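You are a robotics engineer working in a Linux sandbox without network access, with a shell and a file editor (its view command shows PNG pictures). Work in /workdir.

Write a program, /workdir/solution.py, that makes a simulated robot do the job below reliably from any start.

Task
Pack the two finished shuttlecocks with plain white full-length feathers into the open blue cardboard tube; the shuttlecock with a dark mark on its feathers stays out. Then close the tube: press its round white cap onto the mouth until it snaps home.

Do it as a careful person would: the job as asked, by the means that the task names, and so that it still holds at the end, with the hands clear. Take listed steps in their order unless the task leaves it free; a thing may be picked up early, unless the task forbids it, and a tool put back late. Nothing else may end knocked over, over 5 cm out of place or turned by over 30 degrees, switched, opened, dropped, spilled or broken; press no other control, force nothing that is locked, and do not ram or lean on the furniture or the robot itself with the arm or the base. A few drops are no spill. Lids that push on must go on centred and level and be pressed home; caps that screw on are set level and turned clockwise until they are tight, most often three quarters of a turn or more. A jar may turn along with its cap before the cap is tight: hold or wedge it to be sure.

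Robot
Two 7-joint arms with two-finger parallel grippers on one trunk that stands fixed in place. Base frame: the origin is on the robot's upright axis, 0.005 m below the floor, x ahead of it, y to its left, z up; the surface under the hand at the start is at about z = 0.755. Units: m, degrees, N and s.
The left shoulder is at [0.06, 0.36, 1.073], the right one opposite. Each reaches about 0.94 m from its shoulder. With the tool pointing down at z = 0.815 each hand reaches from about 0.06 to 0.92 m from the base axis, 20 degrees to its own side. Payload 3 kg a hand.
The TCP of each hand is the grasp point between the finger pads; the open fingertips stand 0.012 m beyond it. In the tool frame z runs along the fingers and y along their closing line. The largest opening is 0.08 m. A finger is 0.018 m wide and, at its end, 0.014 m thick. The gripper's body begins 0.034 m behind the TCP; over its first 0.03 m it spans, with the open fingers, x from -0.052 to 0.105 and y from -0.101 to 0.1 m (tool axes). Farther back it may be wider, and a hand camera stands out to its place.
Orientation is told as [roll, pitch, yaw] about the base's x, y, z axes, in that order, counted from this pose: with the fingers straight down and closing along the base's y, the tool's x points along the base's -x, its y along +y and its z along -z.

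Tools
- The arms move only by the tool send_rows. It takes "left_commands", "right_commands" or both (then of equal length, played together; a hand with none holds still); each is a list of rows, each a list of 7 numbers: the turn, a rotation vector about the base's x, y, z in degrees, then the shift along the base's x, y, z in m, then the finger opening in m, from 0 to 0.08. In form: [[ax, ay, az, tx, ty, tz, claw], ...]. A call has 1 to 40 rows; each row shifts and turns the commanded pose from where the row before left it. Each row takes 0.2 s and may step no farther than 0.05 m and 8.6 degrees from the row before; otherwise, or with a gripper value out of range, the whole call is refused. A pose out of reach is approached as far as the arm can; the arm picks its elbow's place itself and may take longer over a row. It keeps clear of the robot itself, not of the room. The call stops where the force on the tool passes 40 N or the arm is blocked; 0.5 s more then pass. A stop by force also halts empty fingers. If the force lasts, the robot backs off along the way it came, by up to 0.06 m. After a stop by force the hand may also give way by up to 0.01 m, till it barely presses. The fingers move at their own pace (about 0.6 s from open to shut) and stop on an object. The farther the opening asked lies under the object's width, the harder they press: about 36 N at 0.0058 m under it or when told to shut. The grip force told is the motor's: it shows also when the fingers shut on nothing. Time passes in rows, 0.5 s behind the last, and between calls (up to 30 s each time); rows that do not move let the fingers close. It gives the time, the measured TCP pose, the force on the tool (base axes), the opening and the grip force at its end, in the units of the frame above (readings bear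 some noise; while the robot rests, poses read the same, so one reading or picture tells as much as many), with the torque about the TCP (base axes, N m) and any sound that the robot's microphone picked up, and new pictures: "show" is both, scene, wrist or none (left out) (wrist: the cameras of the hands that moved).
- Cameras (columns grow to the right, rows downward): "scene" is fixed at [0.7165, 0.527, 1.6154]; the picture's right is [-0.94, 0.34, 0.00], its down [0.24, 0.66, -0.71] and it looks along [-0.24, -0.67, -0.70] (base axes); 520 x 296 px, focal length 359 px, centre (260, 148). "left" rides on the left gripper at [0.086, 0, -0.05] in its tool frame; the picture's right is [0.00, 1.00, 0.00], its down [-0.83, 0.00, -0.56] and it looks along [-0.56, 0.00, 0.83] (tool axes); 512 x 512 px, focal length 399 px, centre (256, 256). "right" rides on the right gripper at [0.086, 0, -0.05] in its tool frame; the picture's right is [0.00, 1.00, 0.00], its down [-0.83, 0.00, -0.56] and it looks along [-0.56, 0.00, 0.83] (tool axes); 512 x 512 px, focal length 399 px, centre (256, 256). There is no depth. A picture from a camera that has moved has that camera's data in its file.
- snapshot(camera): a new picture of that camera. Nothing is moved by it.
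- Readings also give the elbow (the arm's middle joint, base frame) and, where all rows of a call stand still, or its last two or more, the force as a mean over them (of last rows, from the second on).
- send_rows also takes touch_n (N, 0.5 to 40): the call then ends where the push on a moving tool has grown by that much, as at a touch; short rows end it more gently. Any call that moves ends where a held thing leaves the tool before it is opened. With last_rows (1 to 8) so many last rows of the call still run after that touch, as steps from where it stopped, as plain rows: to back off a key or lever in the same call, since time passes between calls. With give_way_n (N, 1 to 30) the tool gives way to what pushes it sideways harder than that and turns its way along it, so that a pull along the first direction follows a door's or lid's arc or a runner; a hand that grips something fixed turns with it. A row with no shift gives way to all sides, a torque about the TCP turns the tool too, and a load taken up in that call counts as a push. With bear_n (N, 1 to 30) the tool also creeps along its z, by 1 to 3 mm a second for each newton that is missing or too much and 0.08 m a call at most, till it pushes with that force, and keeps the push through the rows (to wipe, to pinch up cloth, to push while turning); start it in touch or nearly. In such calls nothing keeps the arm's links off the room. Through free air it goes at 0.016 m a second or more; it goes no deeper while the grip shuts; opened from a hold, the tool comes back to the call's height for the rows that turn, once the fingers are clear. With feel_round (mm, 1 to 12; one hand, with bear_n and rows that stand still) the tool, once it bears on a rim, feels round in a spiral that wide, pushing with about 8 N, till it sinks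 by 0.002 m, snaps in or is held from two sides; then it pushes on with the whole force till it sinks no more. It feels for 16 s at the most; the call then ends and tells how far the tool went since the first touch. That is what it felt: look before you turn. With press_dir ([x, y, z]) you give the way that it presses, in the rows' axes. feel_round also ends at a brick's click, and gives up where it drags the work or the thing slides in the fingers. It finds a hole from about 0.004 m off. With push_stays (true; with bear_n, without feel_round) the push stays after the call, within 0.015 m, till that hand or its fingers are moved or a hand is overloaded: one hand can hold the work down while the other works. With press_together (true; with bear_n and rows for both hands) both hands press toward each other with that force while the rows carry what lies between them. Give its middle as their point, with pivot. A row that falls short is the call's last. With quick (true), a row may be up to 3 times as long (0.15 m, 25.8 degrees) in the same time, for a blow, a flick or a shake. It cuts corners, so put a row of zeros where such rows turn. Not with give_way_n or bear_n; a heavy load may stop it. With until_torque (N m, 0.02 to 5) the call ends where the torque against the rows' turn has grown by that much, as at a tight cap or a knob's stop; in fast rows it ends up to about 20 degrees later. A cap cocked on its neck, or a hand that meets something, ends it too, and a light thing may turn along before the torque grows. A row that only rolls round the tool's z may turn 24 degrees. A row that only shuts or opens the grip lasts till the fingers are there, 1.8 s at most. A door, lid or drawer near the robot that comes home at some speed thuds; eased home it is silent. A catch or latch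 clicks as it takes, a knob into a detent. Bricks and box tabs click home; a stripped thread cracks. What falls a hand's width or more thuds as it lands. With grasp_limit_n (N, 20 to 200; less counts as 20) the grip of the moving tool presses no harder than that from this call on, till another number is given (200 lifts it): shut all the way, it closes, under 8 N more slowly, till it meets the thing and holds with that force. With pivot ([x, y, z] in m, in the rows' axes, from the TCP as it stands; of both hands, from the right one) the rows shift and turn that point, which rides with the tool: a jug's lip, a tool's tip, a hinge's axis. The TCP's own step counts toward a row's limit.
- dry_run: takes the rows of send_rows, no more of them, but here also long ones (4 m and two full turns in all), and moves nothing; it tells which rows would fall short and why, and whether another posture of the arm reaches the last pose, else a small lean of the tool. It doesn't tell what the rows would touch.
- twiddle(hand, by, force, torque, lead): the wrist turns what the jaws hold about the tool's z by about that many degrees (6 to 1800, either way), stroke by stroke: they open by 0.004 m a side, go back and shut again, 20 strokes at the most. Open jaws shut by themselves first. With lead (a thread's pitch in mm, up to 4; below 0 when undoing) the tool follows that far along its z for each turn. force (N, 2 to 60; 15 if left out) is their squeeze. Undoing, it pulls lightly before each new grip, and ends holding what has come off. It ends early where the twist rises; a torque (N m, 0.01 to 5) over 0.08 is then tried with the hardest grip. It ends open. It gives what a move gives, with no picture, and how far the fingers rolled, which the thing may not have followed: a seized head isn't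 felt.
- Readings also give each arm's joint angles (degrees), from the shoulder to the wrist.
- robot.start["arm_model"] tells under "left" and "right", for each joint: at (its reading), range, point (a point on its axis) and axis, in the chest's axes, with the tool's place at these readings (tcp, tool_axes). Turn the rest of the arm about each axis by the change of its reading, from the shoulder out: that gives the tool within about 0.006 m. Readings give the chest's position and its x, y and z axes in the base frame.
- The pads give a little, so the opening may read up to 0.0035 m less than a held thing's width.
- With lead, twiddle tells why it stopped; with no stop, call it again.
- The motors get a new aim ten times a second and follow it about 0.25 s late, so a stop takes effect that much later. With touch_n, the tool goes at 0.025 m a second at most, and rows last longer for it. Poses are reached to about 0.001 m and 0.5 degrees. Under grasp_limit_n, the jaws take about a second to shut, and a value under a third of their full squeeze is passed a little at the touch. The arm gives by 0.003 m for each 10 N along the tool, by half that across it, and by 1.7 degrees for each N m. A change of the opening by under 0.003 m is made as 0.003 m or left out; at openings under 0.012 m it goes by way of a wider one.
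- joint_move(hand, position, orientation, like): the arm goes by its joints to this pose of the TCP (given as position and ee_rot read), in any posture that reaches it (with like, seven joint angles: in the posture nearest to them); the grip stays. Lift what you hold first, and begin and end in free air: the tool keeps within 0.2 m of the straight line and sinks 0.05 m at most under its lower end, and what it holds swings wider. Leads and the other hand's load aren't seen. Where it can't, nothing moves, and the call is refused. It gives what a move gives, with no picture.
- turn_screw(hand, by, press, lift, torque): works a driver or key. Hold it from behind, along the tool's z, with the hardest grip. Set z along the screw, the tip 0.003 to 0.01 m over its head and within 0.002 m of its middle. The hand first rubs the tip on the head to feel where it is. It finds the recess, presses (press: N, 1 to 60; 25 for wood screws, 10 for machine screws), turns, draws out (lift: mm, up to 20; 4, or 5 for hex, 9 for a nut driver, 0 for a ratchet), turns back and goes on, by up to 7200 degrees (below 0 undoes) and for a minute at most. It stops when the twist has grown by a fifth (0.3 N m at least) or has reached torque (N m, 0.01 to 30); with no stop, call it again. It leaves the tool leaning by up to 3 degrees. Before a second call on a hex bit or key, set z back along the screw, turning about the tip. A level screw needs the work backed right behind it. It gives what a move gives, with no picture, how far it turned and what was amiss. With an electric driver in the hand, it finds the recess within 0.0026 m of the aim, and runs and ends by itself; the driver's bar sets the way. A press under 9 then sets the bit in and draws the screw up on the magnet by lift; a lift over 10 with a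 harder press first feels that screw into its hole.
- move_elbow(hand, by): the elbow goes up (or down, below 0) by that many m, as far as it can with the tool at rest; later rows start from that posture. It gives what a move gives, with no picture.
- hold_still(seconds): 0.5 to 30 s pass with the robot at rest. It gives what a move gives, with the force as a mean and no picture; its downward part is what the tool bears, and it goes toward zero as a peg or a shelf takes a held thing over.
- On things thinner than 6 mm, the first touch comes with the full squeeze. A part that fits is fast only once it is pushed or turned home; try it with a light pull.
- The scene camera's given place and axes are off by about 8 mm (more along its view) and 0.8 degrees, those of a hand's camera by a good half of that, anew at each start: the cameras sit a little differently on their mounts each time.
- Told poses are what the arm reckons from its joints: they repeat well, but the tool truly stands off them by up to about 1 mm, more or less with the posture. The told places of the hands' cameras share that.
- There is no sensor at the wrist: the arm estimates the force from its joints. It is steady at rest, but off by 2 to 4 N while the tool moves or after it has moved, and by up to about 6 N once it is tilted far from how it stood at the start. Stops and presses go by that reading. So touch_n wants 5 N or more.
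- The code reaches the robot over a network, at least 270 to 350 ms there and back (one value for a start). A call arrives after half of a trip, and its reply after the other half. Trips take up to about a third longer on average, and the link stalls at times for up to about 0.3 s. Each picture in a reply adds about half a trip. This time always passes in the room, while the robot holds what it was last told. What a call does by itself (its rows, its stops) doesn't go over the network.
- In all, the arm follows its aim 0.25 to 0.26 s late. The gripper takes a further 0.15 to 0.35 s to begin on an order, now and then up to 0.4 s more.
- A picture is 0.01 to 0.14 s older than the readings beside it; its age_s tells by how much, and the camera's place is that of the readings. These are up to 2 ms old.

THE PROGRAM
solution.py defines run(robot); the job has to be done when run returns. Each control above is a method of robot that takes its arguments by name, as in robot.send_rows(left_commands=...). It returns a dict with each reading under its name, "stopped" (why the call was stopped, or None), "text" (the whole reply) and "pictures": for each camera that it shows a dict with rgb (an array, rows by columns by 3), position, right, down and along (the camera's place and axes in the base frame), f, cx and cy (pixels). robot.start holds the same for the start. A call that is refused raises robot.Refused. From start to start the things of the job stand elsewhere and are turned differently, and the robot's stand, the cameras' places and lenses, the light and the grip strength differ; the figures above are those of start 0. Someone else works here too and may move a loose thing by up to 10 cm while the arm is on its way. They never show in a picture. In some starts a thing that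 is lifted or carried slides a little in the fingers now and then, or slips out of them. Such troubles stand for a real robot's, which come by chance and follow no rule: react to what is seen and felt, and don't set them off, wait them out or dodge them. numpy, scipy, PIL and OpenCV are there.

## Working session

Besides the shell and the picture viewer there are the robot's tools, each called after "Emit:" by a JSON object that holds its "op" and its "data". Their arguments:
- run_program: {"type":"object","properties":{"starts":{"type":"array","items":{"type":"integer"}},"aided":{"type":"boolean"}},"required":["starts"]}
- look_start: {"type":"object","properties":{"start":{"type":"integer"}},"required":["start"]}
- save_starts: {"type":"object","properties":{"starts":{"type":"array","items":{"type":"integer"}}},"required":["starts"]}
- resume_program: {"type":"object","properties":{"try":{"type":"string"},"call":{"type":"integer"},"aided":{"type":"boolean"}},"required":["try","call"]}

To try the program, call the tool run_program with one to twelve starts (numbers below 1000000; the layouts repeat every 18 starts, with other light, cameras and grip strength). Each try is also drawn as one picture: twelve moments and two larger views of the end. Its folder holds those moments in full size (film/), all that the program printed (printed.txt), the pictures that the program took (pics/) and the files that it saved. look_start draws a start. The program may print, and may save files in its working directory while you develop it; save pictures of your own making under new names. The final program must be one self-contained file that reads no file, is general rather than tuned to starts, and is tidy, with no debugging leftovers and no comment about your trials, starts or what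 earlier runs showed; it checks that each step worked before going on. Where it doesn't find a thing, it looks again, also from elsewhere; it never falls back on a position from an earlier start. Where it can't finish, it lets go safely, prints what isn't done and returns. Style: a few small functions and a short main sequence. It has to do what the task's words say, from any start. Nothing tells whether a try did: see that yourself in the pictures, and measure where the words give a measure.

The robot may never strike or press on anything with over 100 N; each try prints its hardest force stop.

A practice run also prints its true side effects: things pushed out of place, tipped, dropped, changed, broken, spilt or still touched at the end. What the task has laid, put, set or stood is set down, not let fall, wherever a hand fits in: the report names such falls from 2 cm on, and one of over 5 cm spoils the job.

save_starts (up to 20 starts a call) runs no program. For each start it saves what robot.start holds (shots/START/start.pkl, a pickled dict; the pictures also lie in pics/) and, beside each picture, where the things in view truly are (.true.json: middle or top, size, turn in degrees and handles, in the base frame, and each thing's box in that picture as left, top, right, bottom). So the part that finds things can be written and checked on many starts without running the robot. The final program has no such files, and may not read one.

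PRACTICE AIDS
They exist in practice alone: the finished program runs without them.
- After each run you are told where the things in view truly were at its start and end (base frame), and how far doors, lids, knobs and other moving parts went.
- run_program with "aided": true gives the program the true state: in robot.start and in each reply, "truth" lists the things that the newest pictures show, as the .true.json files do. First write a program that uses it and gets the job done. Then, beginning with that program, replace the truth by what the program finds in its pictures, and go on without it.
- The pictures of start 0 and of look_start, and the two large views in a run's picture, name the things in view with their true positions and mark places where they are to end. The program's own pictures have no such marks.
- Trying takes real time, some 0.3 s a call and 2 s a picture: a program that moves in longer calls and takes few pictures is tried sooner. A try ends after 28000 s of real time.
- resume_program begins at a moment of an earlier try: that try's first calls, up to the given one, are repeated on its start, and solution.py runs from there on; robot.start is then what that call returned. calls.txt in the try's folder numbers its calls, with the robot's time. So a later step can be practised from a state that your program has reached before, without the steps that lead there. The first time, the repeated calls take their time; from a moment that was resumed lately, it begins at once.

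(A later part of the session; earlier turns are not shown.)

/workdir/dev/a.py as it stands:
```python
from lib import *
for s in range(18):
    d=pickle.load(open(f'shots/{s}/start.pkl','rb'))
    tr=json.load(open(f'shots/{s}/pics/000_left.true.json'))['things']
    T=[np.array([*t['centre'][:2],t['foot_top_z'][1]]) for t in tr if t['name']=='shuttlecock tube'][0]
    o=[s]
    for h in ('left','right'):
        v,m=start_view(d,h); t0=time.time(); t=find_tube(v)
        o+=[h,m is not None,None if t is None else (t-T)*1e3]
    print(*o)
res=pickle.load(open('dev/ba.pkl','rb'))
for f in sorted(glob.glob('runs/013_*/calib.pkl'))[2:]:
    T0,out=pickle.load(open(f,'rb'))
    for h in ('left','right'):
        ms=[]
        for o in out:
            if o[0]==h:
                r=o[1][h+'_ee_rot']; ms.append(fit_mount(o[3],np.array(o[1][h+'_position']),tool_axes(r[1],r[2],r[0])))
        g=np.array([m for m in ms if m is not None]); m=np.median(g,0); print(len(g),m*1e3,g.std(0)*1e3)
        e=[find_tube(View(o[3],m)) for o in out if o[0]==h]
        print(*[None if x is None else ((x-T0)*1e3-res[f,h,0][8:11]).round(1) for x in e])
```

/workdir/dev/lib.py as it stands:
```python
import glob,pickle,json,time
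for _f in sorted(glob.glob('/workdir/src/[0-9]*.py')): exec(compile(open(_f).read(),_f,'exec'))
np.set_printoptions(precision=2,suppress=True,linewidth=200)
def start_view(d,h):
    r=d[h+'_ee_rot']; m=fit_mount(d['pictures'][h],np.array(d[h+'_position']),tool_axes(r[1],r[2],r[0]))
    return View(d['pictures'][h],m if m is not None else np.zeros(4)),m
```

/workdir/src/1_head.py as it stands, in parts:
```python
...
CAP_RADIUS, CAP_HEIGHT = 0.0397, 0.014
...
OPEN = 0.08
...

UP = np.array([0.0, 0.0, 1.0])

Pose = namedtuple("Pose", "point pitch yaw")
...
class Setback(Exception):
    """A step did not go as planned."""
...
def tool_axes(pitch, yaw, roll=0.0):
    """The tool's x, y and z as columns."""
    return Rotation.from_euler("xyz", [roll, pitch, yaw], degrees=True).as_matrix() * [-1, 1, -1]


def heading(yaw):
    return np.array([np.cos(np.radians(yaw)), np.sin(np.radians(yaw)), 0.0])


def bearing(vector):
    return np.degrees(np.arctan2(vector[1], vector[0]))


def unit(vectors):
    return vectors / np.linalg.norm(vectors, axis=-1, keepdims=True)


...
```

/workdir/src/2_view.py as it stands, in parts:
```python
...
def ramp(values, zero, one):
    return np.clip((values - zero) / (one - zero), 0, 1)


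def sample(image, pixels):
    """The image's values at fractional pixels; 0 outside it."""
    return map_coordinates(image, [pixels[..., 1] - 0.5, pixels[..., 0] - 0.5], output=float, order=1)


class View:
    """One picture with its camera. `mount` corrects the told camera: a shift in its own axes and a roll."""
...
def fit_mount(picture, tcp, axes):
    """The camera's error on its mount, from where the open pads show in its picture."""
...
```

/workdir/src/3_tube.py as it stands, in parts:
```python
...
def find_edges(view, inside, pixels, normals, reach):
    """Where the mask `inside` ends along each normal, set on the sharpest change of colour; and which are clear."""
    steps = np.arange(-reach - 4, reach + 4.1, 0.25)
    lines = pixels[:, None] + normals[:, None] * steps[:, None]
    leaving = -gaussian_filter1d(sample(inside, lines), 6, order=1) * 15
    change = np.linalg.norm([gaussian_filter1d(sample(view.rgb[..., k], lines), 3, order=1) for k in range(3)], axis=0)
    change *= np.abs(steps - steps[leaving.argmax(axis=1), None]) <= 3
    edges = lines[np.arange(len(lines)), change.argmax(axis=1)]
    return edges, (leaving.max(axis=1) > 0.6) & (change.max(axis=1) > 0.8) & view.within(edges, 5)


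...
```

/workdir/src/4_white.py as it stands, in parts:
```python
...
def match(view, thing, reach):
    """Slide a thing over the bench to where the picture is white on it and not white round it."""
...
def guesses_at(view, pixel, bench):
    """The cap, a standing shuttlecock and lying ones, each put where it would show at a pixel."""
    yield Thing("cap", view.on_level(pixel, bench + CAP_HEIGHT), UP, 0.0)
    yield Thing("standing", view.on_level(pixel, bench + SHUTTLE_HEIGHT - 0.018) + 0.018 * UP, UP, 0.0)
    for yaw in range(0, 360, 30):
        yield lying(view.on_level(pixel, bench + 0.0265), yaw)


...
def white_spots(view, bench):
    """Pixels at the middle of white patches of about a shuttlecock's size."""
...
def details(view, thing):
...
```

```bash
cd /workdir; python3 - <<'E'
s=open('src/3_tube.py').read()
s=s.replace("""    change = np.linalg.norm([gaussian_filter1d(sample(view.rgb[..., k], lines), 3, order=1) for k in range(3)], axis=0)
    change *= np.abs(steps - steps[leaving.argmax(axis=1), None]) <= 3
""","""    slopes = np.array([gaussian_filter1d(sample(view.rgb[..., k], lines), 3, order=1) for k in range(3)])
    change = np.linalg.norm(slopes, axis=0) / 2 + slopes[2] - slopes[0]
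    change *= np.abs(steps - steps[leaving.argmax(axis=1), None]) <= 3
""").replace("> 0.8)","> 0.6)")
open('src/3_tube.py','w').write(s)
E
python3 dev/a.py | cut -c1-190
cat > dev/b.py <<'E'
from lib import *
rows=[]
def cands(v,bench):
    for p in white_spots(v,bench):
        ms=[match(v,g,.025) for g in guesses_at(v,p,bench)]
        best={k:match(v,max((m for m in ms if m.kind==k),key=lambda m:m.score),.005) for k in ('cap','standing','lying')}
        yield best
for f in sorted(glob.glob('runs/013_*/calib.pkl'))[2:]:
    T0,out=pickle.load(open(f,'rb')); d=pickle.load(open('shots/%s/start.pkl'%f[14],'rb'))
    for k,o in enumerate(out):
        if k%11 not in (2,3,9): continue
        v=View(o[3],start_view(d,o[0])[1]); t0=time.time()
        for b in cands(v,T0[2]-.23):
            w=max(b.values(),key=lambda m:m.score)
            if w.score>.45: print(f[14],k,w.kind,(w.top*1e3).round(),np.array([m.score for m in b.values()]),np.array(details(v,w)))
    print(time.time()-t0)
E
python3 dev/b.py 2>&1 | grep -v -i warn
```

```text
0 left True [-0.91 -3.64 -0.59] right True [ 2.7  -0.4  -0.79]
1 left True [ 0.27 -2.94 -2.22] right True None
2 left True [-0.02  1.7   0.66] right True None
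3 left True None right True [ 1.36 -0.19 -2.52]
4 left True None right True [-1.8   0.73 -0.25]
5 left True None right True [ 3.13 -3.21 -4.3 ]
6 left True [ 2.42  1.3  -1.75] right True None
7 left True None right True None
8 left True [  0.25  -2.07 -10.08] right True [ 2.63 -0.51  1.2 ]
9 left True [ 0.5   0.14 -5.98] right False [  5.1    4.07 -11.41]
10 left True None right True None
11 left True None right True [ 0.55  0.69 -4.61]
12 left True None right True [1.21 0.78 2.04]
13 left True [-0.27 -0.11 -0.73] right True None
14 left True [-0.12 -0.29 -1.38] right True [ 0.43 -1.14 -1.33]
15 left True [ 3.91 -0.43 -2.69] right True [-1.51  0.6   0.33]
16 left True [-1.24 -3.82 -0.4 ] right True None
17 left True None right True [ 3.15 -0.09 -1.65]
11 [7.64 0.47 0.1  2.75] [0.82 0.84 2.55 2.  ]
[-0.9  0.4  0.6] [-0.1 -0.4  0.5] None [-0.4  0.1  0.2] [-0.1 -0.1  0.5] [ 0.5 -0.3  0.6] [ 0.  -0.2  0.6] [-0.   0.2  0.5] [-0.2 -0.1  0.2] [0.1 0.  0.5] [-0.  -0.   0.1]
10 [ 2.41  2.75 -3.57  3.06] [0.53 0.36 1.38 1.4 ]
[-0.1 -0.8  0.9] [ 0.2 -0.3  0.7] None [-0.2 -0.1  0.6] [-0.2 -0.   0.7] [ 0.  -0.2  0.8] [-0.3  0.3  0.8] [-0.1  0.1  0.7] [-0.1 -0.2  0.6] [-0.4 -0.2  0.8] [-0.3 -0.2  0.7]
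11 [  5.3    6.85 -11.21   7.81] [0.37 0.54 0.99 1.06]
[-2.6 -0.7 -0.7] [-0.9 -0.9  0. ] None [-1.5 -0.   0. ] [-1.1  0.4  0.2] [-0.3 -1.2 -0.2] [-0.8  1.8  0. ] [-0.3  0.8  0.1] [-0.5 -0.8  0.1] [-1.3 -0.4  0.1] [-1.3 -0.1 -0.6]
10 [-1.1   0.45  0.83  3.42] [0.2  0.2  0.29 0.75]
[-1.   0.5 -0.2] [-1.4 -0.4  0.5] None [-0.8  0.2  0.4] [-0.5 -0.1  0.3] [-0.4 -0.7  0.3] [-0.2  0.6  0.1] [-0.3  0.7  0.3] [-0.3 -0.7  0.4] [-0.8  0.2  0. ] [-0.8  0.2  0.3]
3 2 cap [ 843. -692.  761.] [0.48 0.31 0.33] [0.63 3.76 0.   0.  ]
3 3 lying [ 977. -848.  778.] [0.33 0.41 0.46] [ 0.73  1.81  0.   28.  ]
3 3 cap [ 516. -125.  761.] [0.47 0.31 0.43] [0.5  0.24 0.   0.  ]
3 9 cap [ 516. -124.  761.] [0.66 0.48 0.4 ] [0.68 0.25 0.   0.  ]
3 9 lying [1030.   60.  778.] [0.34 0.36 0.52] [  1.    0.4   0.  114. ]
3 9 lying [911.  85. 778.] [0.44 0.37 0.47] [  0.9    2.41   0.   135.  ]
3 13 lying [ 928. -237.  778.] [0.33 0.29 0.49] [  0.82   0.67   0.   101.  ]
3 13 lying [1035.  484.  778.] [0.31 0.44 0.51] [ 0.84  0.2   0.   63.  ]
3 14 lying [ 916. -235.  778.] [0.35 0.29 0.47] [  0.79   0.61   0.   140.  ]
3 14 lying [908. 235. 778.] [0.36 0.28 0.47] [ 0.82  0.66  0.   77.  ]
3 14 lying [869. 349. 778.] [0.27 0.38 0.46] [ 0.8   0.66  0.   92.  ]
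3 20 lying [ 894. -251.  778.] [0.28 0.22 0.47] [  0.68   3.74   0.   143.  ]
3 20 cap [ 516. -124.  761.] [0.86 0.61 0.49] [0.99 0.15 0.   0.  ]
3 20 lying [903.  17. 778.] [0.43 0.37 0.48] [  0.85   0.97   0.   120.  ]
3 20 cap [762. 251. 761.] [0.53 0.35 0.51] [0.93 0.24 0.   0.  ]
0.24991059303283691
4 2 lying [ 771. -775.  784.] [0.35 0.4  0.46] [ 0.82  0.59  0.   47.  ]
4 2 lying [ 751. -704.  784.] [0.39 0.38 0.51] [ 0.81  1.54  0.   50.  ]
4 3 lying [ 806. -719.  784.] [0.41 0.42 0.51] [0.99 0.21 0.   8.  ]
4 3 lying [ 697. -560.  784.] [0.26 0.41 0.47] [ 0.74  1.37  0.   81.  ]
4 9 cap [ 909. -433.  767.] [0.46 0.3  0.43] [0.97 0.36 0.   0.  ]
4 9 lying [ 805. -416.  784.] [0.49 0.27 0.58] [  0.9   0.2   0.  127. ]
4 9 cap [ 512. -119.  767.] [0.62 0.43 0.35] [0.64 0.14 0.   0.  ]
4 13 lying [ 900. -261.  784.] [0.33 0.29 0.48] [  0.8    0.75   0.   105.  ]
4 13 standing [596. 120. 838.] [0.46 0.62 0.3 ] [ 0.77  1.84  0.   34.  ]
4 14 standing [516.  23. 838.] [0.36 0.51 0.37] [  0.61   3.12  47.   114.  ]
4 14 lying [873. 415. 784.] [0.25 0.38 0.52] [ 0.79  0.71  0.   73.  ]
4 20 lying [ 887. -272.  784.] [0.44 0.24 0.58] [  0.83   2.54   0.   145.  ]
4 20 cap [ 514. -116.  767.] [0.88 0.63 0.49] [1.   0.16 0.   0.  ]
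4 20 lying [896. -20. 784.] [0.42 0.36 0.47] [  0.82   1.13   0.   117.  ]
4 20 standing [517.  24. 838.] [0.47 0.68 0.38] [ 0.84  2.99 31.   90.  ]
4 20 lying [764. 250. 784.] [0.44 0.31 0.55] [  0.72   1.5    0.   133.  ]
0.3165767192840576
```

```bash
cd /workdir; python3 - <<'E'
s=open('src/1_head.py').read()
s=s.replace('''
UP = np.array''','''HAND_BALLS = np.array(  # x, y, z, radius: fingers, palm, camera, flange
    [(0, side * y, z, r) for side in (-1, 1) for y, z, r in ((0.046, 0.001, 0.011), (0.055, -0.025, 0.014))]
    + [(0, y, z, 0.03) for y in np.linspace(-0.078, 0.078, 7) for z in (-0.058, -0.095)]
    + [(-0.035, 0, -0.063, 0.025), (0.095, 0, -0.069, 0.021), (0.055, 0, -0.085, 0.015)]
    + [(-0.05, y, -0.133, 0.025) for y in (-0.05, 0.05)] + [(0, 0, z, 0.05) for z in (-0.14, -0.19, -0.25)])

# The arm (m): from the TCP to the wrist, its two links, and how near and far the wrist works from the shoulder.
WRIST_BACK, WRIST_ASIDE, UPPER_ARM, FOREARM = 0.207, 0.088, 0.327, 0.393
FOLDED, STRETCHED = 0.3, 0.712

UP = np.array''')
open('src/1_head.py','w').write(s)
E
cat > src/6_arm.py <<'E'
# ---------------------------------------------------------------- the arms

class Arm:
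    """One arm with its gripper and camera."""

    def __init__(self, robot, side):
        self.robot, self.side, self.reply = robot, side, robot.start
        self.shoulder = np.add(robot.start["chest position"], robot.start["arm_model"][side]["point"][0])
        self.claw = OPEN
        self.mounts = []
        self.first_view = self.view_of(robot.start["pictures"][side])

    @property
    def tcp(self):
        return np.array(self.reply[self.side + "_position"])

    @property
    def pose(self):
        return Pose(self.tcp, *self.reply[self.side + "_ee_rot"][1:])

    @property
    def axes(self):
        roll, pitch, yaw = self.reply[self.side + "_ee_rot"]
        return tool_axes(pitch, yaw, roll)

    @property
    def width(self):
        return self.reply[self.side + "_width"]

    @property
    def holding(self):
        return self.width > self.claw + 0.003

    def view_of(self, picture):
        """A calibrated view; every picture that shows the open pads well adds to the calibration."""
        mount = fit_mount(picture, self.tcp, self.axes) if self.claw == OPEN else None
        if mount is not None:
            self.mounts.append(mount)
        return View(picture, np.median(self.mounts or [np.zeros(4)], axis=0))

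    def look(self):
        return self.view_of(self.robot.snapshot(camera=self.side)["pictures"][self.side])

    def rows(self, poses, step=0.04):
        """Rows that lead through the poses in straight lines."""
        rows, point, axes = [], self.tcp, self.axes
        for pose in poses:
            goal = tool_axes(pose.pitch, pose.yaw)
            turn, shift = Rotation.from_matrix(goal @ axes.T).as_rotvec(degrees=True), pose.point - point
            count = int(max(np.linalg.norm(turn) / 8, np.linalg.norm(shift) / step)) + 1
            rows += [[*(turn / count).tolist(), *(shift / count).tolist(), self.claw]] * count
            point, axes = pose.point, goal
        return rows

    def send(self, rows, **options):
        """Play rows; tells why they stopped early, or None."""
        for first in range(0, len(rows), 40):
            self.reply = self.robot.send_rows(**{self.side + "_commands": rows[first:first + 40]}, **options)
            if self.reply["stopped"]:
                return self.reply["stopped"]
        return None

    def shift(self, by, step=0.04, **options):
        """Shift the hand without turning it; tells why it stopped early, or None."""
        count = int(np.linalg.norm(by) / step) + 1
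        return self.send([[0, 0, 0, *(by / count).tolist(), self.claw]] * count, **options)

    def move(self, *poses, step=0.04, **options):
        """Go through the poses; anything that keeps the hand from the last one is a setback."""
        stopped = self.send(self.rows(poses, step), **options)
        if stopped or np.linalg.norm(self.tcp - poses[-1].point) > 0.005:
            raise Setback(stopped or f"the {self.side} hand fell short")

    def travel(self, pose, height):
        """Go to a pose by way of a safe height."""
        way = [pose]
        if np.linalg.norm((pose.point - self.tcp)[:2]) > 0.02 or not np.allclose(pose[1:], self.pose[1:], atol=3):
            ends = [end._replace(point=np.append(end.point[:2], height)) for end in (self.pose, pose)
                    if end.point[2] < height - 0.002]
            way = ends + way
        self.move(*way)

    def set_claw(self, opening):
        self.claw = opening
        self.send([[0, 0, 0, 0, 0, 0, opening]] * 4, grasp_limit_n=20)

    def wrist(self, pose):
        along = tool_axes(pose.pitch, pose.yaw)[:, 2]
        flange = pose.point - WRIST_BACK * along
        inward = self.shoulder - flange
        return flange + WRIST_ASIDE * unit(inward - along * (inward @ along))

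    def stretch(self, pose):
        return np.linalg.norm(self.wrist(pose) - self.shoulder)

    def balls(self, pose):
        """Middles and radii of balls that cover the hand and the forearm, with the elbow up."""
        wrist = self.wrist(pose)
        span, inward = np.linalg.norm(self.shoulder - wrist), unit(self.shoulder - wrist)
        bend = np.arccos(np.clip((FOREARM ** 2 + span ** 2 - UPPER_ARM ** 2) / (2 * FOREARM * span), -1, 1))
        forearm = np.cos(bend) * inward + np.sin(bend) * unit(UP - inward * inward[2])
        hand = pose.point + HAND_BALLS[:, :3] @ tool_axes(pose.pitch, pose.yaw).T
        return np.vstack([hand, wrist + np.outer([0, 0.07, 0.14], forearm)]), np.append(HAND_BALLS[:, 3], [0.08] * 3)


E
cat > dev/truth_run.py <<'E'
import pickle
LOG=[]
def run(robot):
    try: main(robot)
    except Setback as e: print('SETBACK',e)
    finally: pickle.dump(LOG,open('views.pkl','wb'))
def main(robot):
    class R:
        start=robot.start; truth=robot.start['truth']; tag='start'
        def __getattr__(s,n):
            def f(**k):
                r=getattr(robot,n)(**k)
                if r.get('pictures'): R.truth=r['truth']
                ex=[x[:150] for x in r['text'].split('\n') if not x.startswith(('left_','right_','chest','t:','truth','left joints','right joints','taken'))]
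                if ex: print(r.get('t'),ex)
                if n=='snapshot':
                    a=arms[k['camera']=='right']
                    LOG.append(dict(tag=R.tag,side=a.side,pic=r['pictures'][a.side],tcp=a.tcp,axes=a.axes,claw=a.claw,width=a.width,truth=[t for t in r['truth'] if 'tube' in t['name'] or 'shuttle' in t['name']]))
                    print(R.tag,a.side,a.tcp,a.width,[(t['name'][-4:],t['centre'],t['tilt']) for t in LOG[-1]['truth']])
                return r
            return f
    arms=[Arm(R(),s) for s in ('left','right')]
    for a in arms: LOG.append(dict(tag='start',side=a.side,pic=robot.start['pictures'][a.side],tcp=a.tcp,axes=a.axes,claw=a.claw,width=a.width,truth=[]))
    def tops(n): return [np.array([*t['centre'][:2],t['centre'][2]+t['size'][2]/2]) for t in R.truth if t['name']==n]
    def look(a,tag): R.tag=tag; return a.look()
    def tube(): return tops('shuttlecock tube')[0]
    def park(a): a.travel(Pose(np.array([.42,a.shoulder[1]*1.35,1.2]),0,0),tube()[2]+.1)
    def stance(a,p,pitch,rise,obst):
        best=(np.inf,0)
        for rel in range(-90,91,10):
            ps=Pose(p,pitch,bearing(p-a.shoulder)+rel)
            st=[a.stretch(ps),a.stretch(ps._replace(point=np.append(p[:2],rise)))]
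            if max(st)>STRETCHED or min(st)<FOLDED: continue
            c,r=a.balls(ps); gap=.05
            for o in obst: gap=min(gap,(np.hypot(np.maximum(np.linalg.norm(c[:,:2]-o[:2],axis=1)-.0365,0),np.maximum(c[:,2]-o[2],0))-r).min())
            if gap<.004: continue
            best=min(best,((ps.yaw/90)**2*.5+(rel/90)**2*(.5-pitch/10)+2*ramp(gap,.03,0)**2+ramp(max(st),.69,.72)+ramp(min(st),.38,.3),ps.yaw))
        return best
    def plan(p,h):
        T=tube(); ob=[T]+[s for s in tops('shuttlecock') if np.linalg.norm(s[:2]-p[:2])>.03]; o=[]
        for a in arms:
            for pitch in range(0,-36,-5):
                c1,y1=stance(a,p,pitch,T[2]+h,ob); c2,y2=stance(a,T+.015*UP,pitch,T[2]+h,[])
                o.append((c1+c2-pitch/20,a.side,pitch,y1,y2))
        b=min(o); print('plan',b); a=arms[b[1]=='right']; park(arms[b[1]!='right']); return a,*b[2:]
    cap=None
    for a,y in zip(arms,(.22,-.18)):
        a.move(Pose(np.array([.47,y,1.22]),15,0)); look(a,'survey'); cap=(tops('tube cap') or [cap])[0]
    for k in range(2):
        p=tops('shuttlecock')[k]; a,pitch,y1,y2=plan(p,.1)
        a.travel(Pose(p+.055*UP,pitch,y1),tube()[2]+.07); look(a,'near')
        if np.linalg.norm(tops('shuttlecock')[k]-p)>.005:
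            print('MOVED'); p=tops('shuttlecock')[k]; a,pitch,y1,y2=plan(p,.1); a.travel(Pose(p+.055*UP,pitch,y1),tube()[2]+.07); look(a,'near')
        a.move(Pose(p-.005*UP,pitch,y1),step=.015); a.set_claw(.045)
        try: a.travel(Pose(tube()+.1*UP,pitch,y2),tube()[2]+.1)
        finally: look(a,'over')
        a.move(Pose(tube()+.1*UP,pitch,y2)); a.move(Pose(tube()+.019*UP,pitch,y2),step=.012); a.set_claw(OPEN); a.shift(.05*UP); look(a,'after')
    p=cap; a,pitch,y1,y2=plan(p,.05)
    a.travel(Pose(p+.08*UP,pitch,y1),tube()[2]+.07); look(a,'capnear')
    if np.linalg.norm((tops('tube cap') or [p])[0]-p)>.005:
        print('MOVED'); p=tops('tube cap')[0]; a,pitch,y1,y2=plan(p,.05); a.travel(Pose(p+.08*UP,pitch,y1),tube()[2]+.07); look(a,'capnear')
    a.move(Pose(p+.02*UP-.03*heading(y1),pitch,y1)); a.shift(-.03*UP,step=.003,touch_n=6); print('touch',a.tcp[2]-tube()[2]+.23)
    z=a.tcp[2]+.0015; a.move(Pose(np.append(a.tcp[:2],z),pitch,y1),Pose(np.append(p[:2],z),pitch,y1),step=.004); a.set_claw(.06); look(a,'capheld')
    try: a.travel(Pose(tube()+.05*UP,pitch,y2),tube()[2]+.05)
    finally: look(a,'capover')
    for k in range(6):
        a.move(Pose(tube()+.003*UP+CAP_HEIGHT*UP+a.tcp-tops('tube cap')[0],pitch,y2),step=.01); look(a,'caphover')
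        a.send([[0,0,0,0,0,0,a.claw]]*10,bear_n=8,press_dir=[0,0,-1]); look(a,'captouch')
        if tops('tube cap')[0][2]<tube()[2]+.008: break
        a.shift(.003*UP)
    else: return
    a.set_claw(OPEN); a.shift(.025*UP); a.set_claw(.03); a.shift(-.03*UP,step=.0015,touch_n=30); a.shift(.05*UP); look(a,'end')
E
cat src/*.py dev/truth_run.py > solution.py
```

```text
(no output)
```

Emit:
{"op": "run_program", "data": {"starts": [1,10], "aided": true}}

```text
start 1: the program crashed; ended at 46 s after 28 calls; force stops 0; side effects: none; picture: runs/014_start1/film.png
truly, at the start (base frame, m): shuttlecock middle [0.463, 0.105, 0.784], turned 24.0 degrees; shuttlecock tube middle [0.857, -0.013, 0.856], turned -84.0 degrees; shuttlecock middle [0.772, -0.146, 0.784], turned 131.0 degrees; feather middle [0.599, -0.289, 0.743], turned -53.0 degrees
truly, at the end (base frame, m): shuttlecock middle [0.861, -0.016, 0.788], turned 23.0 degrees; shuttlecock tube middle [0.857, -0.013, 0.856], turned -84.0 degrees; shuttlecock middle [0.859, -0.014, 0.813], turned 146.0 degrees; spoilt feather middle [0.853, 0.229, 0.748], turned -85.0 degrees; tube cap middle [0.66, -0.149, 0.748], turned -88.0 degrees; spoilt feather middle [0.829, 0.232, 0.748], turned -88.0 degrees; waste tray middle [0.82, 0.225, 0.759], turned -88.0 degrees; spoilt feather middle [0.812, 0.236, 0.748], turned -85.0 degrees; spoilt feather middle [0.787, 0.239, 0.748], turned -88.0 degrees
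survey left [0.4696 0.2198 1.2201] 0.08 [('cock', [0.463, 0.105, 0.784], 0), ('tube', [0.857, -0.013, 0.856], 0), ('cock', [0.772, -0.146, 0.784], 0)]
survey right [ 0.4694 -0.1802  1.2201] 0.08 [('cock', [0.463, 0.105, 0.784], 0), ('tube', [0.857, -0.013, 0.856], 0), ('cock', [0.772, -0.146, 0.784], 0)]
plan (np.float64(1.9278589350029127), 'right', -35, np.float64(39.084678796550286), np.float64(23.530886732498615))
near right [0.4639 0.1056 0.8809] 0.08 [('cock', [0.463, 0.105, 0.784], 0), ('tube', [0.857, -0.013, 0.856], 0), ('cock', [0.772, -0.146, 0.784], 0), (' cap', [0.66, -0.149, 0.748], 0)]
over right [ 0.8569 -0.013   1.0708] 0.0657 [('cock', [0.859, -0.014, 1.032], 3), ('tube', [0.857, -0.013, 0.856], 0), ('cock', [0.772, -0.146, 0.784], 0), (' cap', [0.66, -0.149, 0.748], 0)]
after right [ 0.8569 -0.0132  1.0397] 0.0796 [('cock', [0.861, -0.016, 0.788], 7), ('tube', [0.857, -0.013, 0.856], 0), ('cock', [0.772, -0.146, 0.784], 0), (' cap', [0.66, -0.149, 0.748], 0)]
plan (np.float64(1.8014646360833213), 'right', -35, np.float64(16.733931819274492), np.float64(23.530886732498615))
near right [ 0.7718 -0.1452  0.8812] 0.0796 [('cock', [0.861, -0.016, 0.788], 7), ('tube', [0.857, -0.013, 0.856], 0), ('cock', [0.772, -0.146, 0.784], 0), (' cap', [0.66, -0.149, 0.748], 0)]
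over right [ 0.8568 -0.0127  1.0709] 0.0657 [('cock', [0.861, -0.016, 0.788], 7), ('tube', [0.857, -0.013, 0.856], 0), ('cock', [0.859, -0.014, 1.035], 2), (' cap', [0.66, -0.149, 0.748], 0)]
after right [ 0.8569 -0.0138  1.0399] 0.0796 [('cock', [0.861, -0.016, 0.788], 6), ('tube', [0.857, -0.013, 0.856], 0), ('cock', [0.859, -0.014, 0.813], 4), (' cap', [0.66, -0.149, 0.748], 0)]
Traceback (most recent call last):
  File "solution.py", line 429, in run
    try: main(robot)
         ~~~~^^^^^^^
  File "solution.py", line 483, in main
    p=cap; a,pitch,y1,y2=plan(p,.05)
                         ~~~~^^^^^^^
  File "solution.py", line 465, in plan
    T=tube(); ob=[T]+[s for s in tops('shuttlecock') if np.linalg.norm(s[:2]-p[:2])>.03]; o=[]
                                                                             ~^^^^
TypeError: 'NoneType' object is not subscriptable

start 10: the program crashed; ended at 47 s after 28 calls; force stops 0; side effects: none; picture: runs/014_start10/film.png
truly, at the start (base frame, m): shuttlecock middle [0.701, 0.312, 0.799], turned 29.0 degrees; shuttlecock tube middle [0.658, 0.115, 0.872], turned 115.0 degrees; shuttlecock middle [0.693, 0.218, 0.799], turned 95.0 degrees
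truly, at the end (base frame, m): shuttlecock tube middle [0.658, 0.115, 0.872], turned 115.0 degrees; shuttlecock middle [0.659, 0.114, 0.828], turned 49.0 degrees; spoilt feather middle [0.786, 0.275, 0.763], turned -93.0 degrees; spoilt feather middle [0.81, 0.27, 0.763], turned -90.0 degrees; waste tray middle [0.818, 0.259, 0.774], turned -93.0 degrees; tube cap middle [0.631, -0.103, 0.764], turned -93.0 degrees; spoilt feather middle [0.827, 0.265, 0.763], turned -93.0 degrees; spoilt feather middle [0.851, 0.26, 0.763], turned -90.0 degrees; feather middle [0.501, -0.413, 0.775], turned 172.0 degrees; feather middle [0.497, -0.447, 0.768], turned -143.0 degrees; feather middle [0.525, -0.413, 0.776], turned -178.0 degrees; feather middle [0.507, -0.446, 0.769], turned -148.0 degrees; feather middle [0.473, -0.401, 0.767], turned -125.0 degrees; feather middle [0.505, -0.422, 0.769], turned 123.0 degrees; feather middle [0.502, -0.395, 0.774], turned 154.0 degrees; feather middle [0.49, -0.443, 0.759], turned -173.0 degrees
survey left [0.4705 0.2201 1.2195] 0.08 [('cock', [0.701, 0.312, 0.799], 0), ('tube', [0.658, 0.115, 0.872], 0), ('cock', [0.693, 0.218, 0.799], 0)]
survey right [ 0.4694 -0.1795  1.2205] 0.08 [('cock', [0.701, 0.312, 0.799], 0), ('tube', [0.658, 0.115, 0.872], 0), ('cock', [0.693, 0.218, 0.799], 0)]
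plan (np.float64(0.32303534316445576), 'left', 0, np.float64(45.72573752383227), np.float64(-12.274019372667222))
near left [0.7009 0.3126 0.8976] 0.08 [('cock', [0.701, 0.312, 0.799], 0), ('tube', [0.658, 0.115, 0.872], 0), ('cock', [0.693, 0.218, 0.799], 0), (' cap', [0.631, -0.103, 0.764], 0)]
over left [0.6579 0.1153 1.0872] 0.0665 [('cock', [0.658, 0.114, 1.051], 1), ('tube', [0.658, 0.115, 0.872], 0), ('cock', [0.693, 0.218, 0.799], 0), (' cap', [0.631, -0.103, 0.764], 0)]
after left [0.658  0.1146 1.0553] 0.0795 [('cock', [0.659, 0.113, 0.803], 3), ('tube', [0.658, 0.115, 0.872], 0), ('cock', [0.693, 0.218, 0.799], 0), (' cap', [0.631, -0.103, 0.764], 0)]
plan (np.float64(0.8829532412882316), 'left', 0, np.float64(27.362922664623262), np.float64(-12.274019372667222))
near left [0.693  0.2178 0.897 ] 0.0795 [('cock', [0.659, 0.113, 0.803], 3), ('tube', [0.658, 0.115, 0.872], 0), ('cock', [0.693, 0.218, 0.799], 0), (' cap', [0.631, -0.103, 0.764], 0)]
over left [0.658  0.1149 1.0874] 0.0665 [('cock', [0.659, 0.113, 0.803], 3), ('tube', [0.658, 0.115, 0.872], 0), ('cock', [0.657, 0.115, 1.05], 1), (' cap', [0.631, -0.103, 0.764], 0)]
after left [0.6579 0.1149 1.0562] 0.08 [('cock', [0.659, 0.113, 0.803], 3), ('tube', [0.658, 0.115, 0.872], 0), ('cock', [0.659, 0.114, 0.828], 3), (' cap', [0.631, -0.103, 0.764], 0)]
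Traceback (most recent call last):
  File "solution.py", line 429, in run
    try: main(robot)
         ~~~~^^^^^^^
  File "solution.py", line 483, in main
    p=cap; a,pitch,y1,y2=plan(p,.05)
                         ~~~~^^^^^^^
  File "solution.py", line 465, in plan
    T=tube(); ob=[T]+[s for s in tops('shuttlecock') if np.linalg.norm(s[:2]-p[:2])>.03]; o=[]
                                                                             ~^^^^
TypeError: 'NoneType' object is not subscriptable
```

```bash
cd /workdir; python3 - <<'E'
s=open('dev/truth_run.py').read()
s=s.replace("    p=cap; a,pitch","    if not tops('tube cap'):\n        park(arms[0]); arms[1].travel(Pose(np.array([.52,-.15,1.04]),0,0),1.06); look(arms[1],'find')\n    p=tops('tube cap')[0]; a,pitch")
s=s.replace("import pickle\n","import pickle\n_f=open('log.txt','w')\ndef print(*a): _f.write(' '.join(map(str,a))+'\\n'); _f.flush()\n")
open('dev/truth_run.py','w').write(s)
E
cat src/*.py dev/truth_run.py > solution.py
```

```text
(no output)
```

Emit:
{"op": "run_program", "data": {"starts": [1,9,5,13], "aided": true}}

```text
start 1: the program ran to its end; ended at 91 s after 53 calls; force stops 0; side effects: none; picture: runs/015_start1/film.png
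truly, at the start (base frame, m): shuttlecock middle [0.463, 0.105, 0.784], turned 24.0 degrees; shuttlecock tube middle [0.857, -0.013, 0.856], turned -84.0 degrees; shuttlecock middle [0.772, -0.146, 0.784], turned 131.0 degrees; feather middle [0.599, -0.289, 0.743], turned -53.0 degrees
truly, at the end (base frame, m): shuttlecock middle [0.86, -0.014, 0.788], turned 11.0 degrees; shuttlecock tube middle [0.857, -0.013, 0.856], turned -84.0 degrees; shuttlecock middle [0.859, -0.014, 0.813], turned 137.0 degrees; tube cap middle [0.857, -0.013, 0.967], turned -82.0 degrees; spoilt feather middle [0.853, 0.229, 0.748], turned -85.0 degrees; spoilt feather middle [0.829, 0.232, 0.748], turned -88.0 degrees; waste tray middle [0.82, 0.225, 0.759], turned -88.0 degrees; spoilt feather middle [0.812, 0.236, 0.748], turned -85.0 degrees; spoilt feather middle [0.787, 0.239, 0.748], turned -88.0 degrees

start 9: the program ran to its end; ended at 102 s after 58 calls; force stops 0; side effects: none; picture: runs/015_start9/film.png
truly, at the start (base frame, m): shuttlecock middle [0.412, 0.118, 0.789], turned 152.0 degrees; shuttlecock tube middle [0.821, 0.02, 0.862], turned -93.0 degrees; shuttlecock middle [0.514, 0.205, 0.789], turned -21.0 degrees
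truly, at the end (base frame, m): shuttlecock tube middle [0.821, 0.02, 0.862], turned -93.0 degrees; tube cap middle [0.821, 0.02, 0.973], turned -83.0 degrees; spoilt feather middle [0.816, 0.273, 0.753], turned -85.0 degrees; spoilt feather middle [0.793, 0.276, 0.753], turned -88.0 degrees; waste tray middle [0.784, 0.269, 0.764], turned -88.0 degrees; spoilt feather middle [0.776, 0.28, 0.753], turned -85.0 degrees; feather middle [0.794, -0.298, 0.749], turned 115.0 degrees

start 5: the program ran to its end; ended at 87 s after 48 calls; force stops 0; side effects: none; picture: runs/015_start5/film.png
truly, at the start (base frame, m): shuttlecock middle [0.53, 0.206, 0.796], turned -69.0 degrees; shuttlecock tube middle [0.754, -0.218, 0.868], turned 20.0 degrees; shuttlecock middle [0.455, -0.095, 0.796], turned -147.0 degrees
truly, at the end (base frame, m): shuttlecock middle [0.756, -0.217, 0.8], turned -88.0 degrees; shuttlecock tube middle [0.755, -0.218, 0.868], turned 20.0 degrees; shuttlecock middle [0.756, -0.218, 0.825], turned -155.0 degrees; tube cap middle [0.755, -0.218, 0.98], turned -95.0 degrees; feather middle [0.778, -0.439, 0.756], turned 107.0 degrees; stalk frame middle [0.631, -0.479, 0.773], turned 87.0 degrees; spoilt feather middle [0.824, 0.09, 0.76], turned -93.0 degrees; spoilt feather middle [0.801, 0.097, 0.76], turned -96.0 degrees; waste tray middle [0.791, 0.091, 0.771], turned -96.0 degrees; spoilt feather middle [0.784, 0.103, 0.76], turned -93.0 degrees; spoilt feather middle [0.76, 0.109, 0.76], turned -96.0 degrees

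start 13: the program ran to its end; ended at 88 s after 53 calls; force stops 0; side effects: none; picture: runs/015_start13/film.png
truly, at the start (base frame, m): shuttlecock middle [0.489, 0.102, 0.801], turned -60.0 degrees; shuttlecock tube middle [0.606, 0.185, 0.874], turned 69.0 degrees; shuttlecock middle [0.477, 0.217, 0.801], turned 160.0 degrees
truly, at the end (base frame, m): shuttlecock tube middle [0.606, 0.185, 0.874], turned 69.0 degrees; tube cap middle [0.606, 0.185, 0.985], turned -81.0 degrees; spoilt feather middle [0.787, 0.344, 0.765], turned -86.0 degrees; spoilt feather middle [0.812, 0.342, 0.765], turned -83.0 degrees; waste tray middle [0.821, 0.332, 0.776], turned -86.0 degrees; spoilt feather middle [0.829, 0.339, 0.765], turned -86.0 degrees; spoilt feather middle [0.853, 0.337, 0.765], turned -83.0 degrees
```

```bash
cd /workdir; for d in runs/015_*; do echo $d; grep -v -E "^(survey|near|after)" $d/log.txt | sed -E "s/np.float64//g; /^(cap|end)/s/\('cock[^)]*\),? ?//g" | cut -c1-170; done
```

```text
runs/015_start1
plan ((1.9278589350029127), 'right', -35, (39.084678796550286), (23.530886732498615))
over right [ 0.8567 -0.0136  1.0704] 0.0665 [('cock', [0.858, -0.014, 1.032], 1), ('tube', [0.857, -0.013, 0.856], 0), ('cock', [0.772, -0.146, 0.784], 0), (' cap', [0.66
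25.0 ['heard: thud']
plan ((1.8014646360833213), 'right', -35, (16.733931819274492), (23.530886732498615))
over right [ 0.8578 -0.0126  1.0702] 0.0659 [('cock', [0.86, -0.014, 0.788], 5), ('tube', [0.857, -0.013, 0.856], 0), ('cock', [0.858, -0.013, 1.032], 1), (' cap', [0.66,
44.3 ['heard: thud']
plan ((1.7137855350703888), 'right', -30, (19.380582291052107), (23.530886732498615))
capnear right [ 0.6597 -0.1485  0.8356] 0.08 [('tube', [0.857, -0.013, 0.856], 0), (' cap', [0.66, -0.149, 0.748], 0)]
54.9 ["stopped in row 9 (right hand): the force on the tool changed by as much as was asked; the commanded pose now lies on the row's line, as far along as t"]
touch 0.015900000000000053
capheld right [ 0.66   -0.1492  0.7579] 0.0785 [('tube', [0.857, -0.013, 0.856], 0), (' cap', [0.661, -0.148, 0.748], 0)]
capover right [ 0.8571 -0.0144  1.0211] 0.0785 [('tube', [0.857, -0.013, 0.856], 0), (' cap', [0.859, -0.014, 1.011], 0)]
caphover right [ 0.8543 -0.013   0.9915] 0.0785 [('tube', [0.857, -0.013, 0.856], 0), (' cap', [0.856, -0.012, 0.982], 0)]
captouch right [ 0.855  -0.0133  0.9873] 0.0785 [('tube', [0.857, -0.013, 0.856], 0), (' cap', [0.857, -0.012, 0.978], 1)]
caphover right [ 0.8546 -0.0131  0.9877] 0.0785 [('tube', [0.857, -0.013, 0.856], 0), (' cap', [0.856, -0.012, 0.978], 0)]
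captouch right [ 0.8551 -0.0131  0.9778] 0.0785 [('tube', [0.857, -0.013, 0.856], 0), (' cap', [0.857, -0.012, 0.968], 0)]
89.1 ['heard: snap']
end right [ 0.8542 -0.0132  1.0184] 0.0291 [('tube', [0.857, -0.013, 0.856], 0), (' cap', [0.857, -0.013, 0.967], 0)]
runs/015_start13
plan ((0.3072371732847401), 'left', 0, (18.99306359293851), (-7.758756039437255))
over left [0.6062 0.1853 1.0887] 0.0662 [('cock', [0.606, 0.185, 1.051], 1), ('tube', [0.606, 0.185, 0.874], 0), ('cock', [0.477, 0.217, 0.801], 0), (' cap', [0.675, -0.0
plan ((0.3516484014411291), 'left', 0, (-8.911649229267248), (-7.758756039437255))
over left [0.6067 0.185  1.0892] 0.067 [('cock', [0.605, 0.188, 0.805], 3), ('tube', [0.606, 0.185, 0.874], 0), ('cock', [0.607, 0.185, 1.051], 0), (' cap', [0.675, -0.04
plan ((0.04602223163024048), 'left', 0, (-13.614766143066568), (-7.758756039437255))
capnear left [ 0.6753 -0.0489  0.8525] 0.0799 [('tube', [0.606, 0.185, 0.874], 0), (' cap', [0.675, -0.049, 0.766], 0)]
53.4 ["stopped in row 10 (left hand): the force on the tool changed by as much as was asked; the commanded pose now lies on the row's line, as far along as t"]
touch 0.01180000000000006
capheld left [ 0.6753 -0.0489  0.7723] 0.0785 [('tube', [0.606, 0.185, 0.874], 0), (' cap', [0.676, -0.049, 0.766], 0)]
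capover left [0.6061 0.1851 1.0397] 0.0785 [('tube', [0.606, 0.185, 0.874], 0), (' cap', [0.607, 0.184, 1.033], 1)]
caphover left [0.6043 0.1862 1.005 ] 0.0785 [('tube', [0.606, 0.185, 0.874], 0), (' cap', [0.605, 0.186, 0.998], 0)]
captouch left [0.6047 0.1854 1.0019] 0.0785 [('tube', [0.606, 0.185, 0.874], 0), (' cap', [0.605, 0.185, 0.995], 1)]
caphover left [0.6056 0.186  1.005 ] 0.0785 [('tube', [0.606, 0.185, 0.874], 0), (' cap', [0.606, 0.186, 0.998], 0)]
captouch left [0.6058 0.1856 0.9924] 0.0785 [('tube', [0.606, 0.185, 0.874], 0), (' cap', [0.606, 0.185, 0.986], 0)]
86.6 ['heard: snap', "stopped in row 19 (left hand): the force on the tool changed by as much as was asked; the commanded pose now lies on the row's line, as far along as
end left [0.605  0.186  1.0526] 0.0295 [('tube', [0.606, 0.185, 0.874], 0), (' cap', [0.606, 0.185, 0.985], 0)]
runs/015_start5
plan ((0.08731764300462296), 'right', 0, (20.300135038405784), (1.5653543041055862))
over right [ 0.7541 -0.2168  1.0836] 0.0644 [('cock', [0.755, -0.216, 1.045], 1), ('tube', [0.754, -0.218, 0.868], 0), ('cock', [0.455, -0.095, 0.796], 0), (' cap', [0.58
plan ((0.042879993833336766), 'right', 0, (13.863822200341211), (1.5653543041055862))
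over right [ 0.7536 -0.2187  1.083 ] 0.0662 [('cock', [0.756, -0.217, 0.8], 3), ('tube', [0.754, -0.218, 0.868], 0), ('cock', [0.753, -0.217, 1.046], 0), (' cap', [0.582,
plan ((0.012566093360137495), 'right', 0, (1.0584792566912), (1.5653543041055862))
capnear right [ 0.5816 -0.2575  0.8473] 0.0799 [('tube', [0.754, -0.218, 0.868], 0), (' cap', [0.582, -0.258, 0.76], 0)]
59.2 ["stopped in row 11 (right hand): the force on the tool changed by as much as was asked; the commanded pose now lies on the row's line, as far along as "]
touch 0.012700000000000072
capheld right [ 0.5828 -0.2579  0.7671] 0.0788 [('tube', [0.754, -0.218, 0.868], 0), (' cap', [0.583, -0.256, 0.761], 0)]
capover right [ 0.7531 -0.2183  1.0336] 0.0788 [('tube', [0.754, -0.218, 0.868], 0), (' cap', [0.753, -0.217, 1.027], 1)]
caphover right [ 0.7543 -0.2187  0.9998] 0.0788 [('tube', [0.754, -0.218, 0.868], 0), (' cap', [0.754, -0.218, 0.993], 0)]
captouch right [ 0.7546 -0.2193  0.9875] 0.0788 [('tube', [0.754, -0.218, 0.868], 0), (' cap', [0.755, -0.218, 0.981], 0)]
85.0 ['heard: snap', "stopped in row 21 (right hand): the force on the tool changed by as much as was asked; the commanded pose now lies on the row's line, as far along a
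end right [ 0.7541 -0.2189  1.0478] 0.0311 [('tube', [0.755, -0.218, 0.868], 0), (' cap', [0.755, -0.218, 0.98], 0)]
runs/015_start9
plan ((1.7041368282080043), 'right', -30, (43.62423555845052), (26.531918304383712))
over right [0.8212 0.0192 1.0765] 0.0666 [('cock', [0.821, 0.019, 1.039], 1), ('tube', [0.821, 0.02, 0.862], 0), ('cock', [0.514, 0.205, 0.789], 0), (' cap', [0.625, -0.1
25.3 ['heard: thud']
plan ((1.6914971700128762), 'right', -30, (41.21057467808603), (26.531918304383712))
over right [0.821  0.02   1.0775] 0.0656 [('cock', [0.821, 0.019, 0.793], 1), ('tube', [0.821, 0.02, 0.862], 0), ('cock', [0.821, 0.019, 1.039], 0), (' cap', [0.625, -0.1
plan ((1.1308809525127903), 'left', -20, (-29.510110736117966), (-24.071359129474825))
capnear left [ 0.6252 -0.1067  0.8418] 0.08 [('tube', [0.821, 0.02, 0.862], 0), (' cap', [0.625, -0.106, 0.754], 0)]
62.9 ["stopped in row 10 (left hand): the force on the tool changed by as much as was asked; the commanded pose now lies on the row's line, as far along as t"]
touch 0.013800000000000062
capheld left [ 0.6245 -0.1062  0.762 ] 0.0787 [('tube', [0.821, 0.02, 0.862], 0), (' cap', [0.626, -0.106, 0.754], 0)]
capover left [0.8206 0.0194 1.0281] 0.0787 [('tube', [0.821, 0.02, 0.862], 0), (' cap', [0.821, 0.02, 1.019], 0)]
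caphover left [0.8209 0.0196 0.9961] 0.0787 [('tube', [0.821, 0.02, 0.862], 0), (' cap', [0.821, 0.02, 0.988], 0)]
captouch left [0.8209 0.0195 0.9912] 0.0787 [('tube', [0.82, 0.02, 0.862], 0), (' cap', [0.821, 0.02, 0.983], 2)]
caphover left [0.8197 0.02   0.9938] 0.0787 [('tube', [0.821, 0.02, 0.862], 0), (' cap', [0.82, 0.02, 0.986], 2)]
captouch left [0.8201 0.0198 0.9865] 0.0787 [('tube', [0.821, 0.02, 0.862], 0), (' cap', [0.821, 0.02, 0.978], 9)]
caphover left [0.8194 0.0199 0.9939] 0.0787 [('tube', [0.821, 0.02, 0.862], 0), (' cap', [0.82, 0.02, 0.986], 8)]
captouch left [0.8196 0.0195 0.9827] 0.0787 [('tube', [0.821, 0.02, 0.862], 0), (' cap', [0.82, 0.02, 0.975], 2)]
99.9 ['heard: snap']
end left [0.8199 0.02   1.0244] 0.031 [('tube', [0.821, 0.02, 0.862], 0), (' cap', [0.821, 0.02, 0.973], 0)]
```

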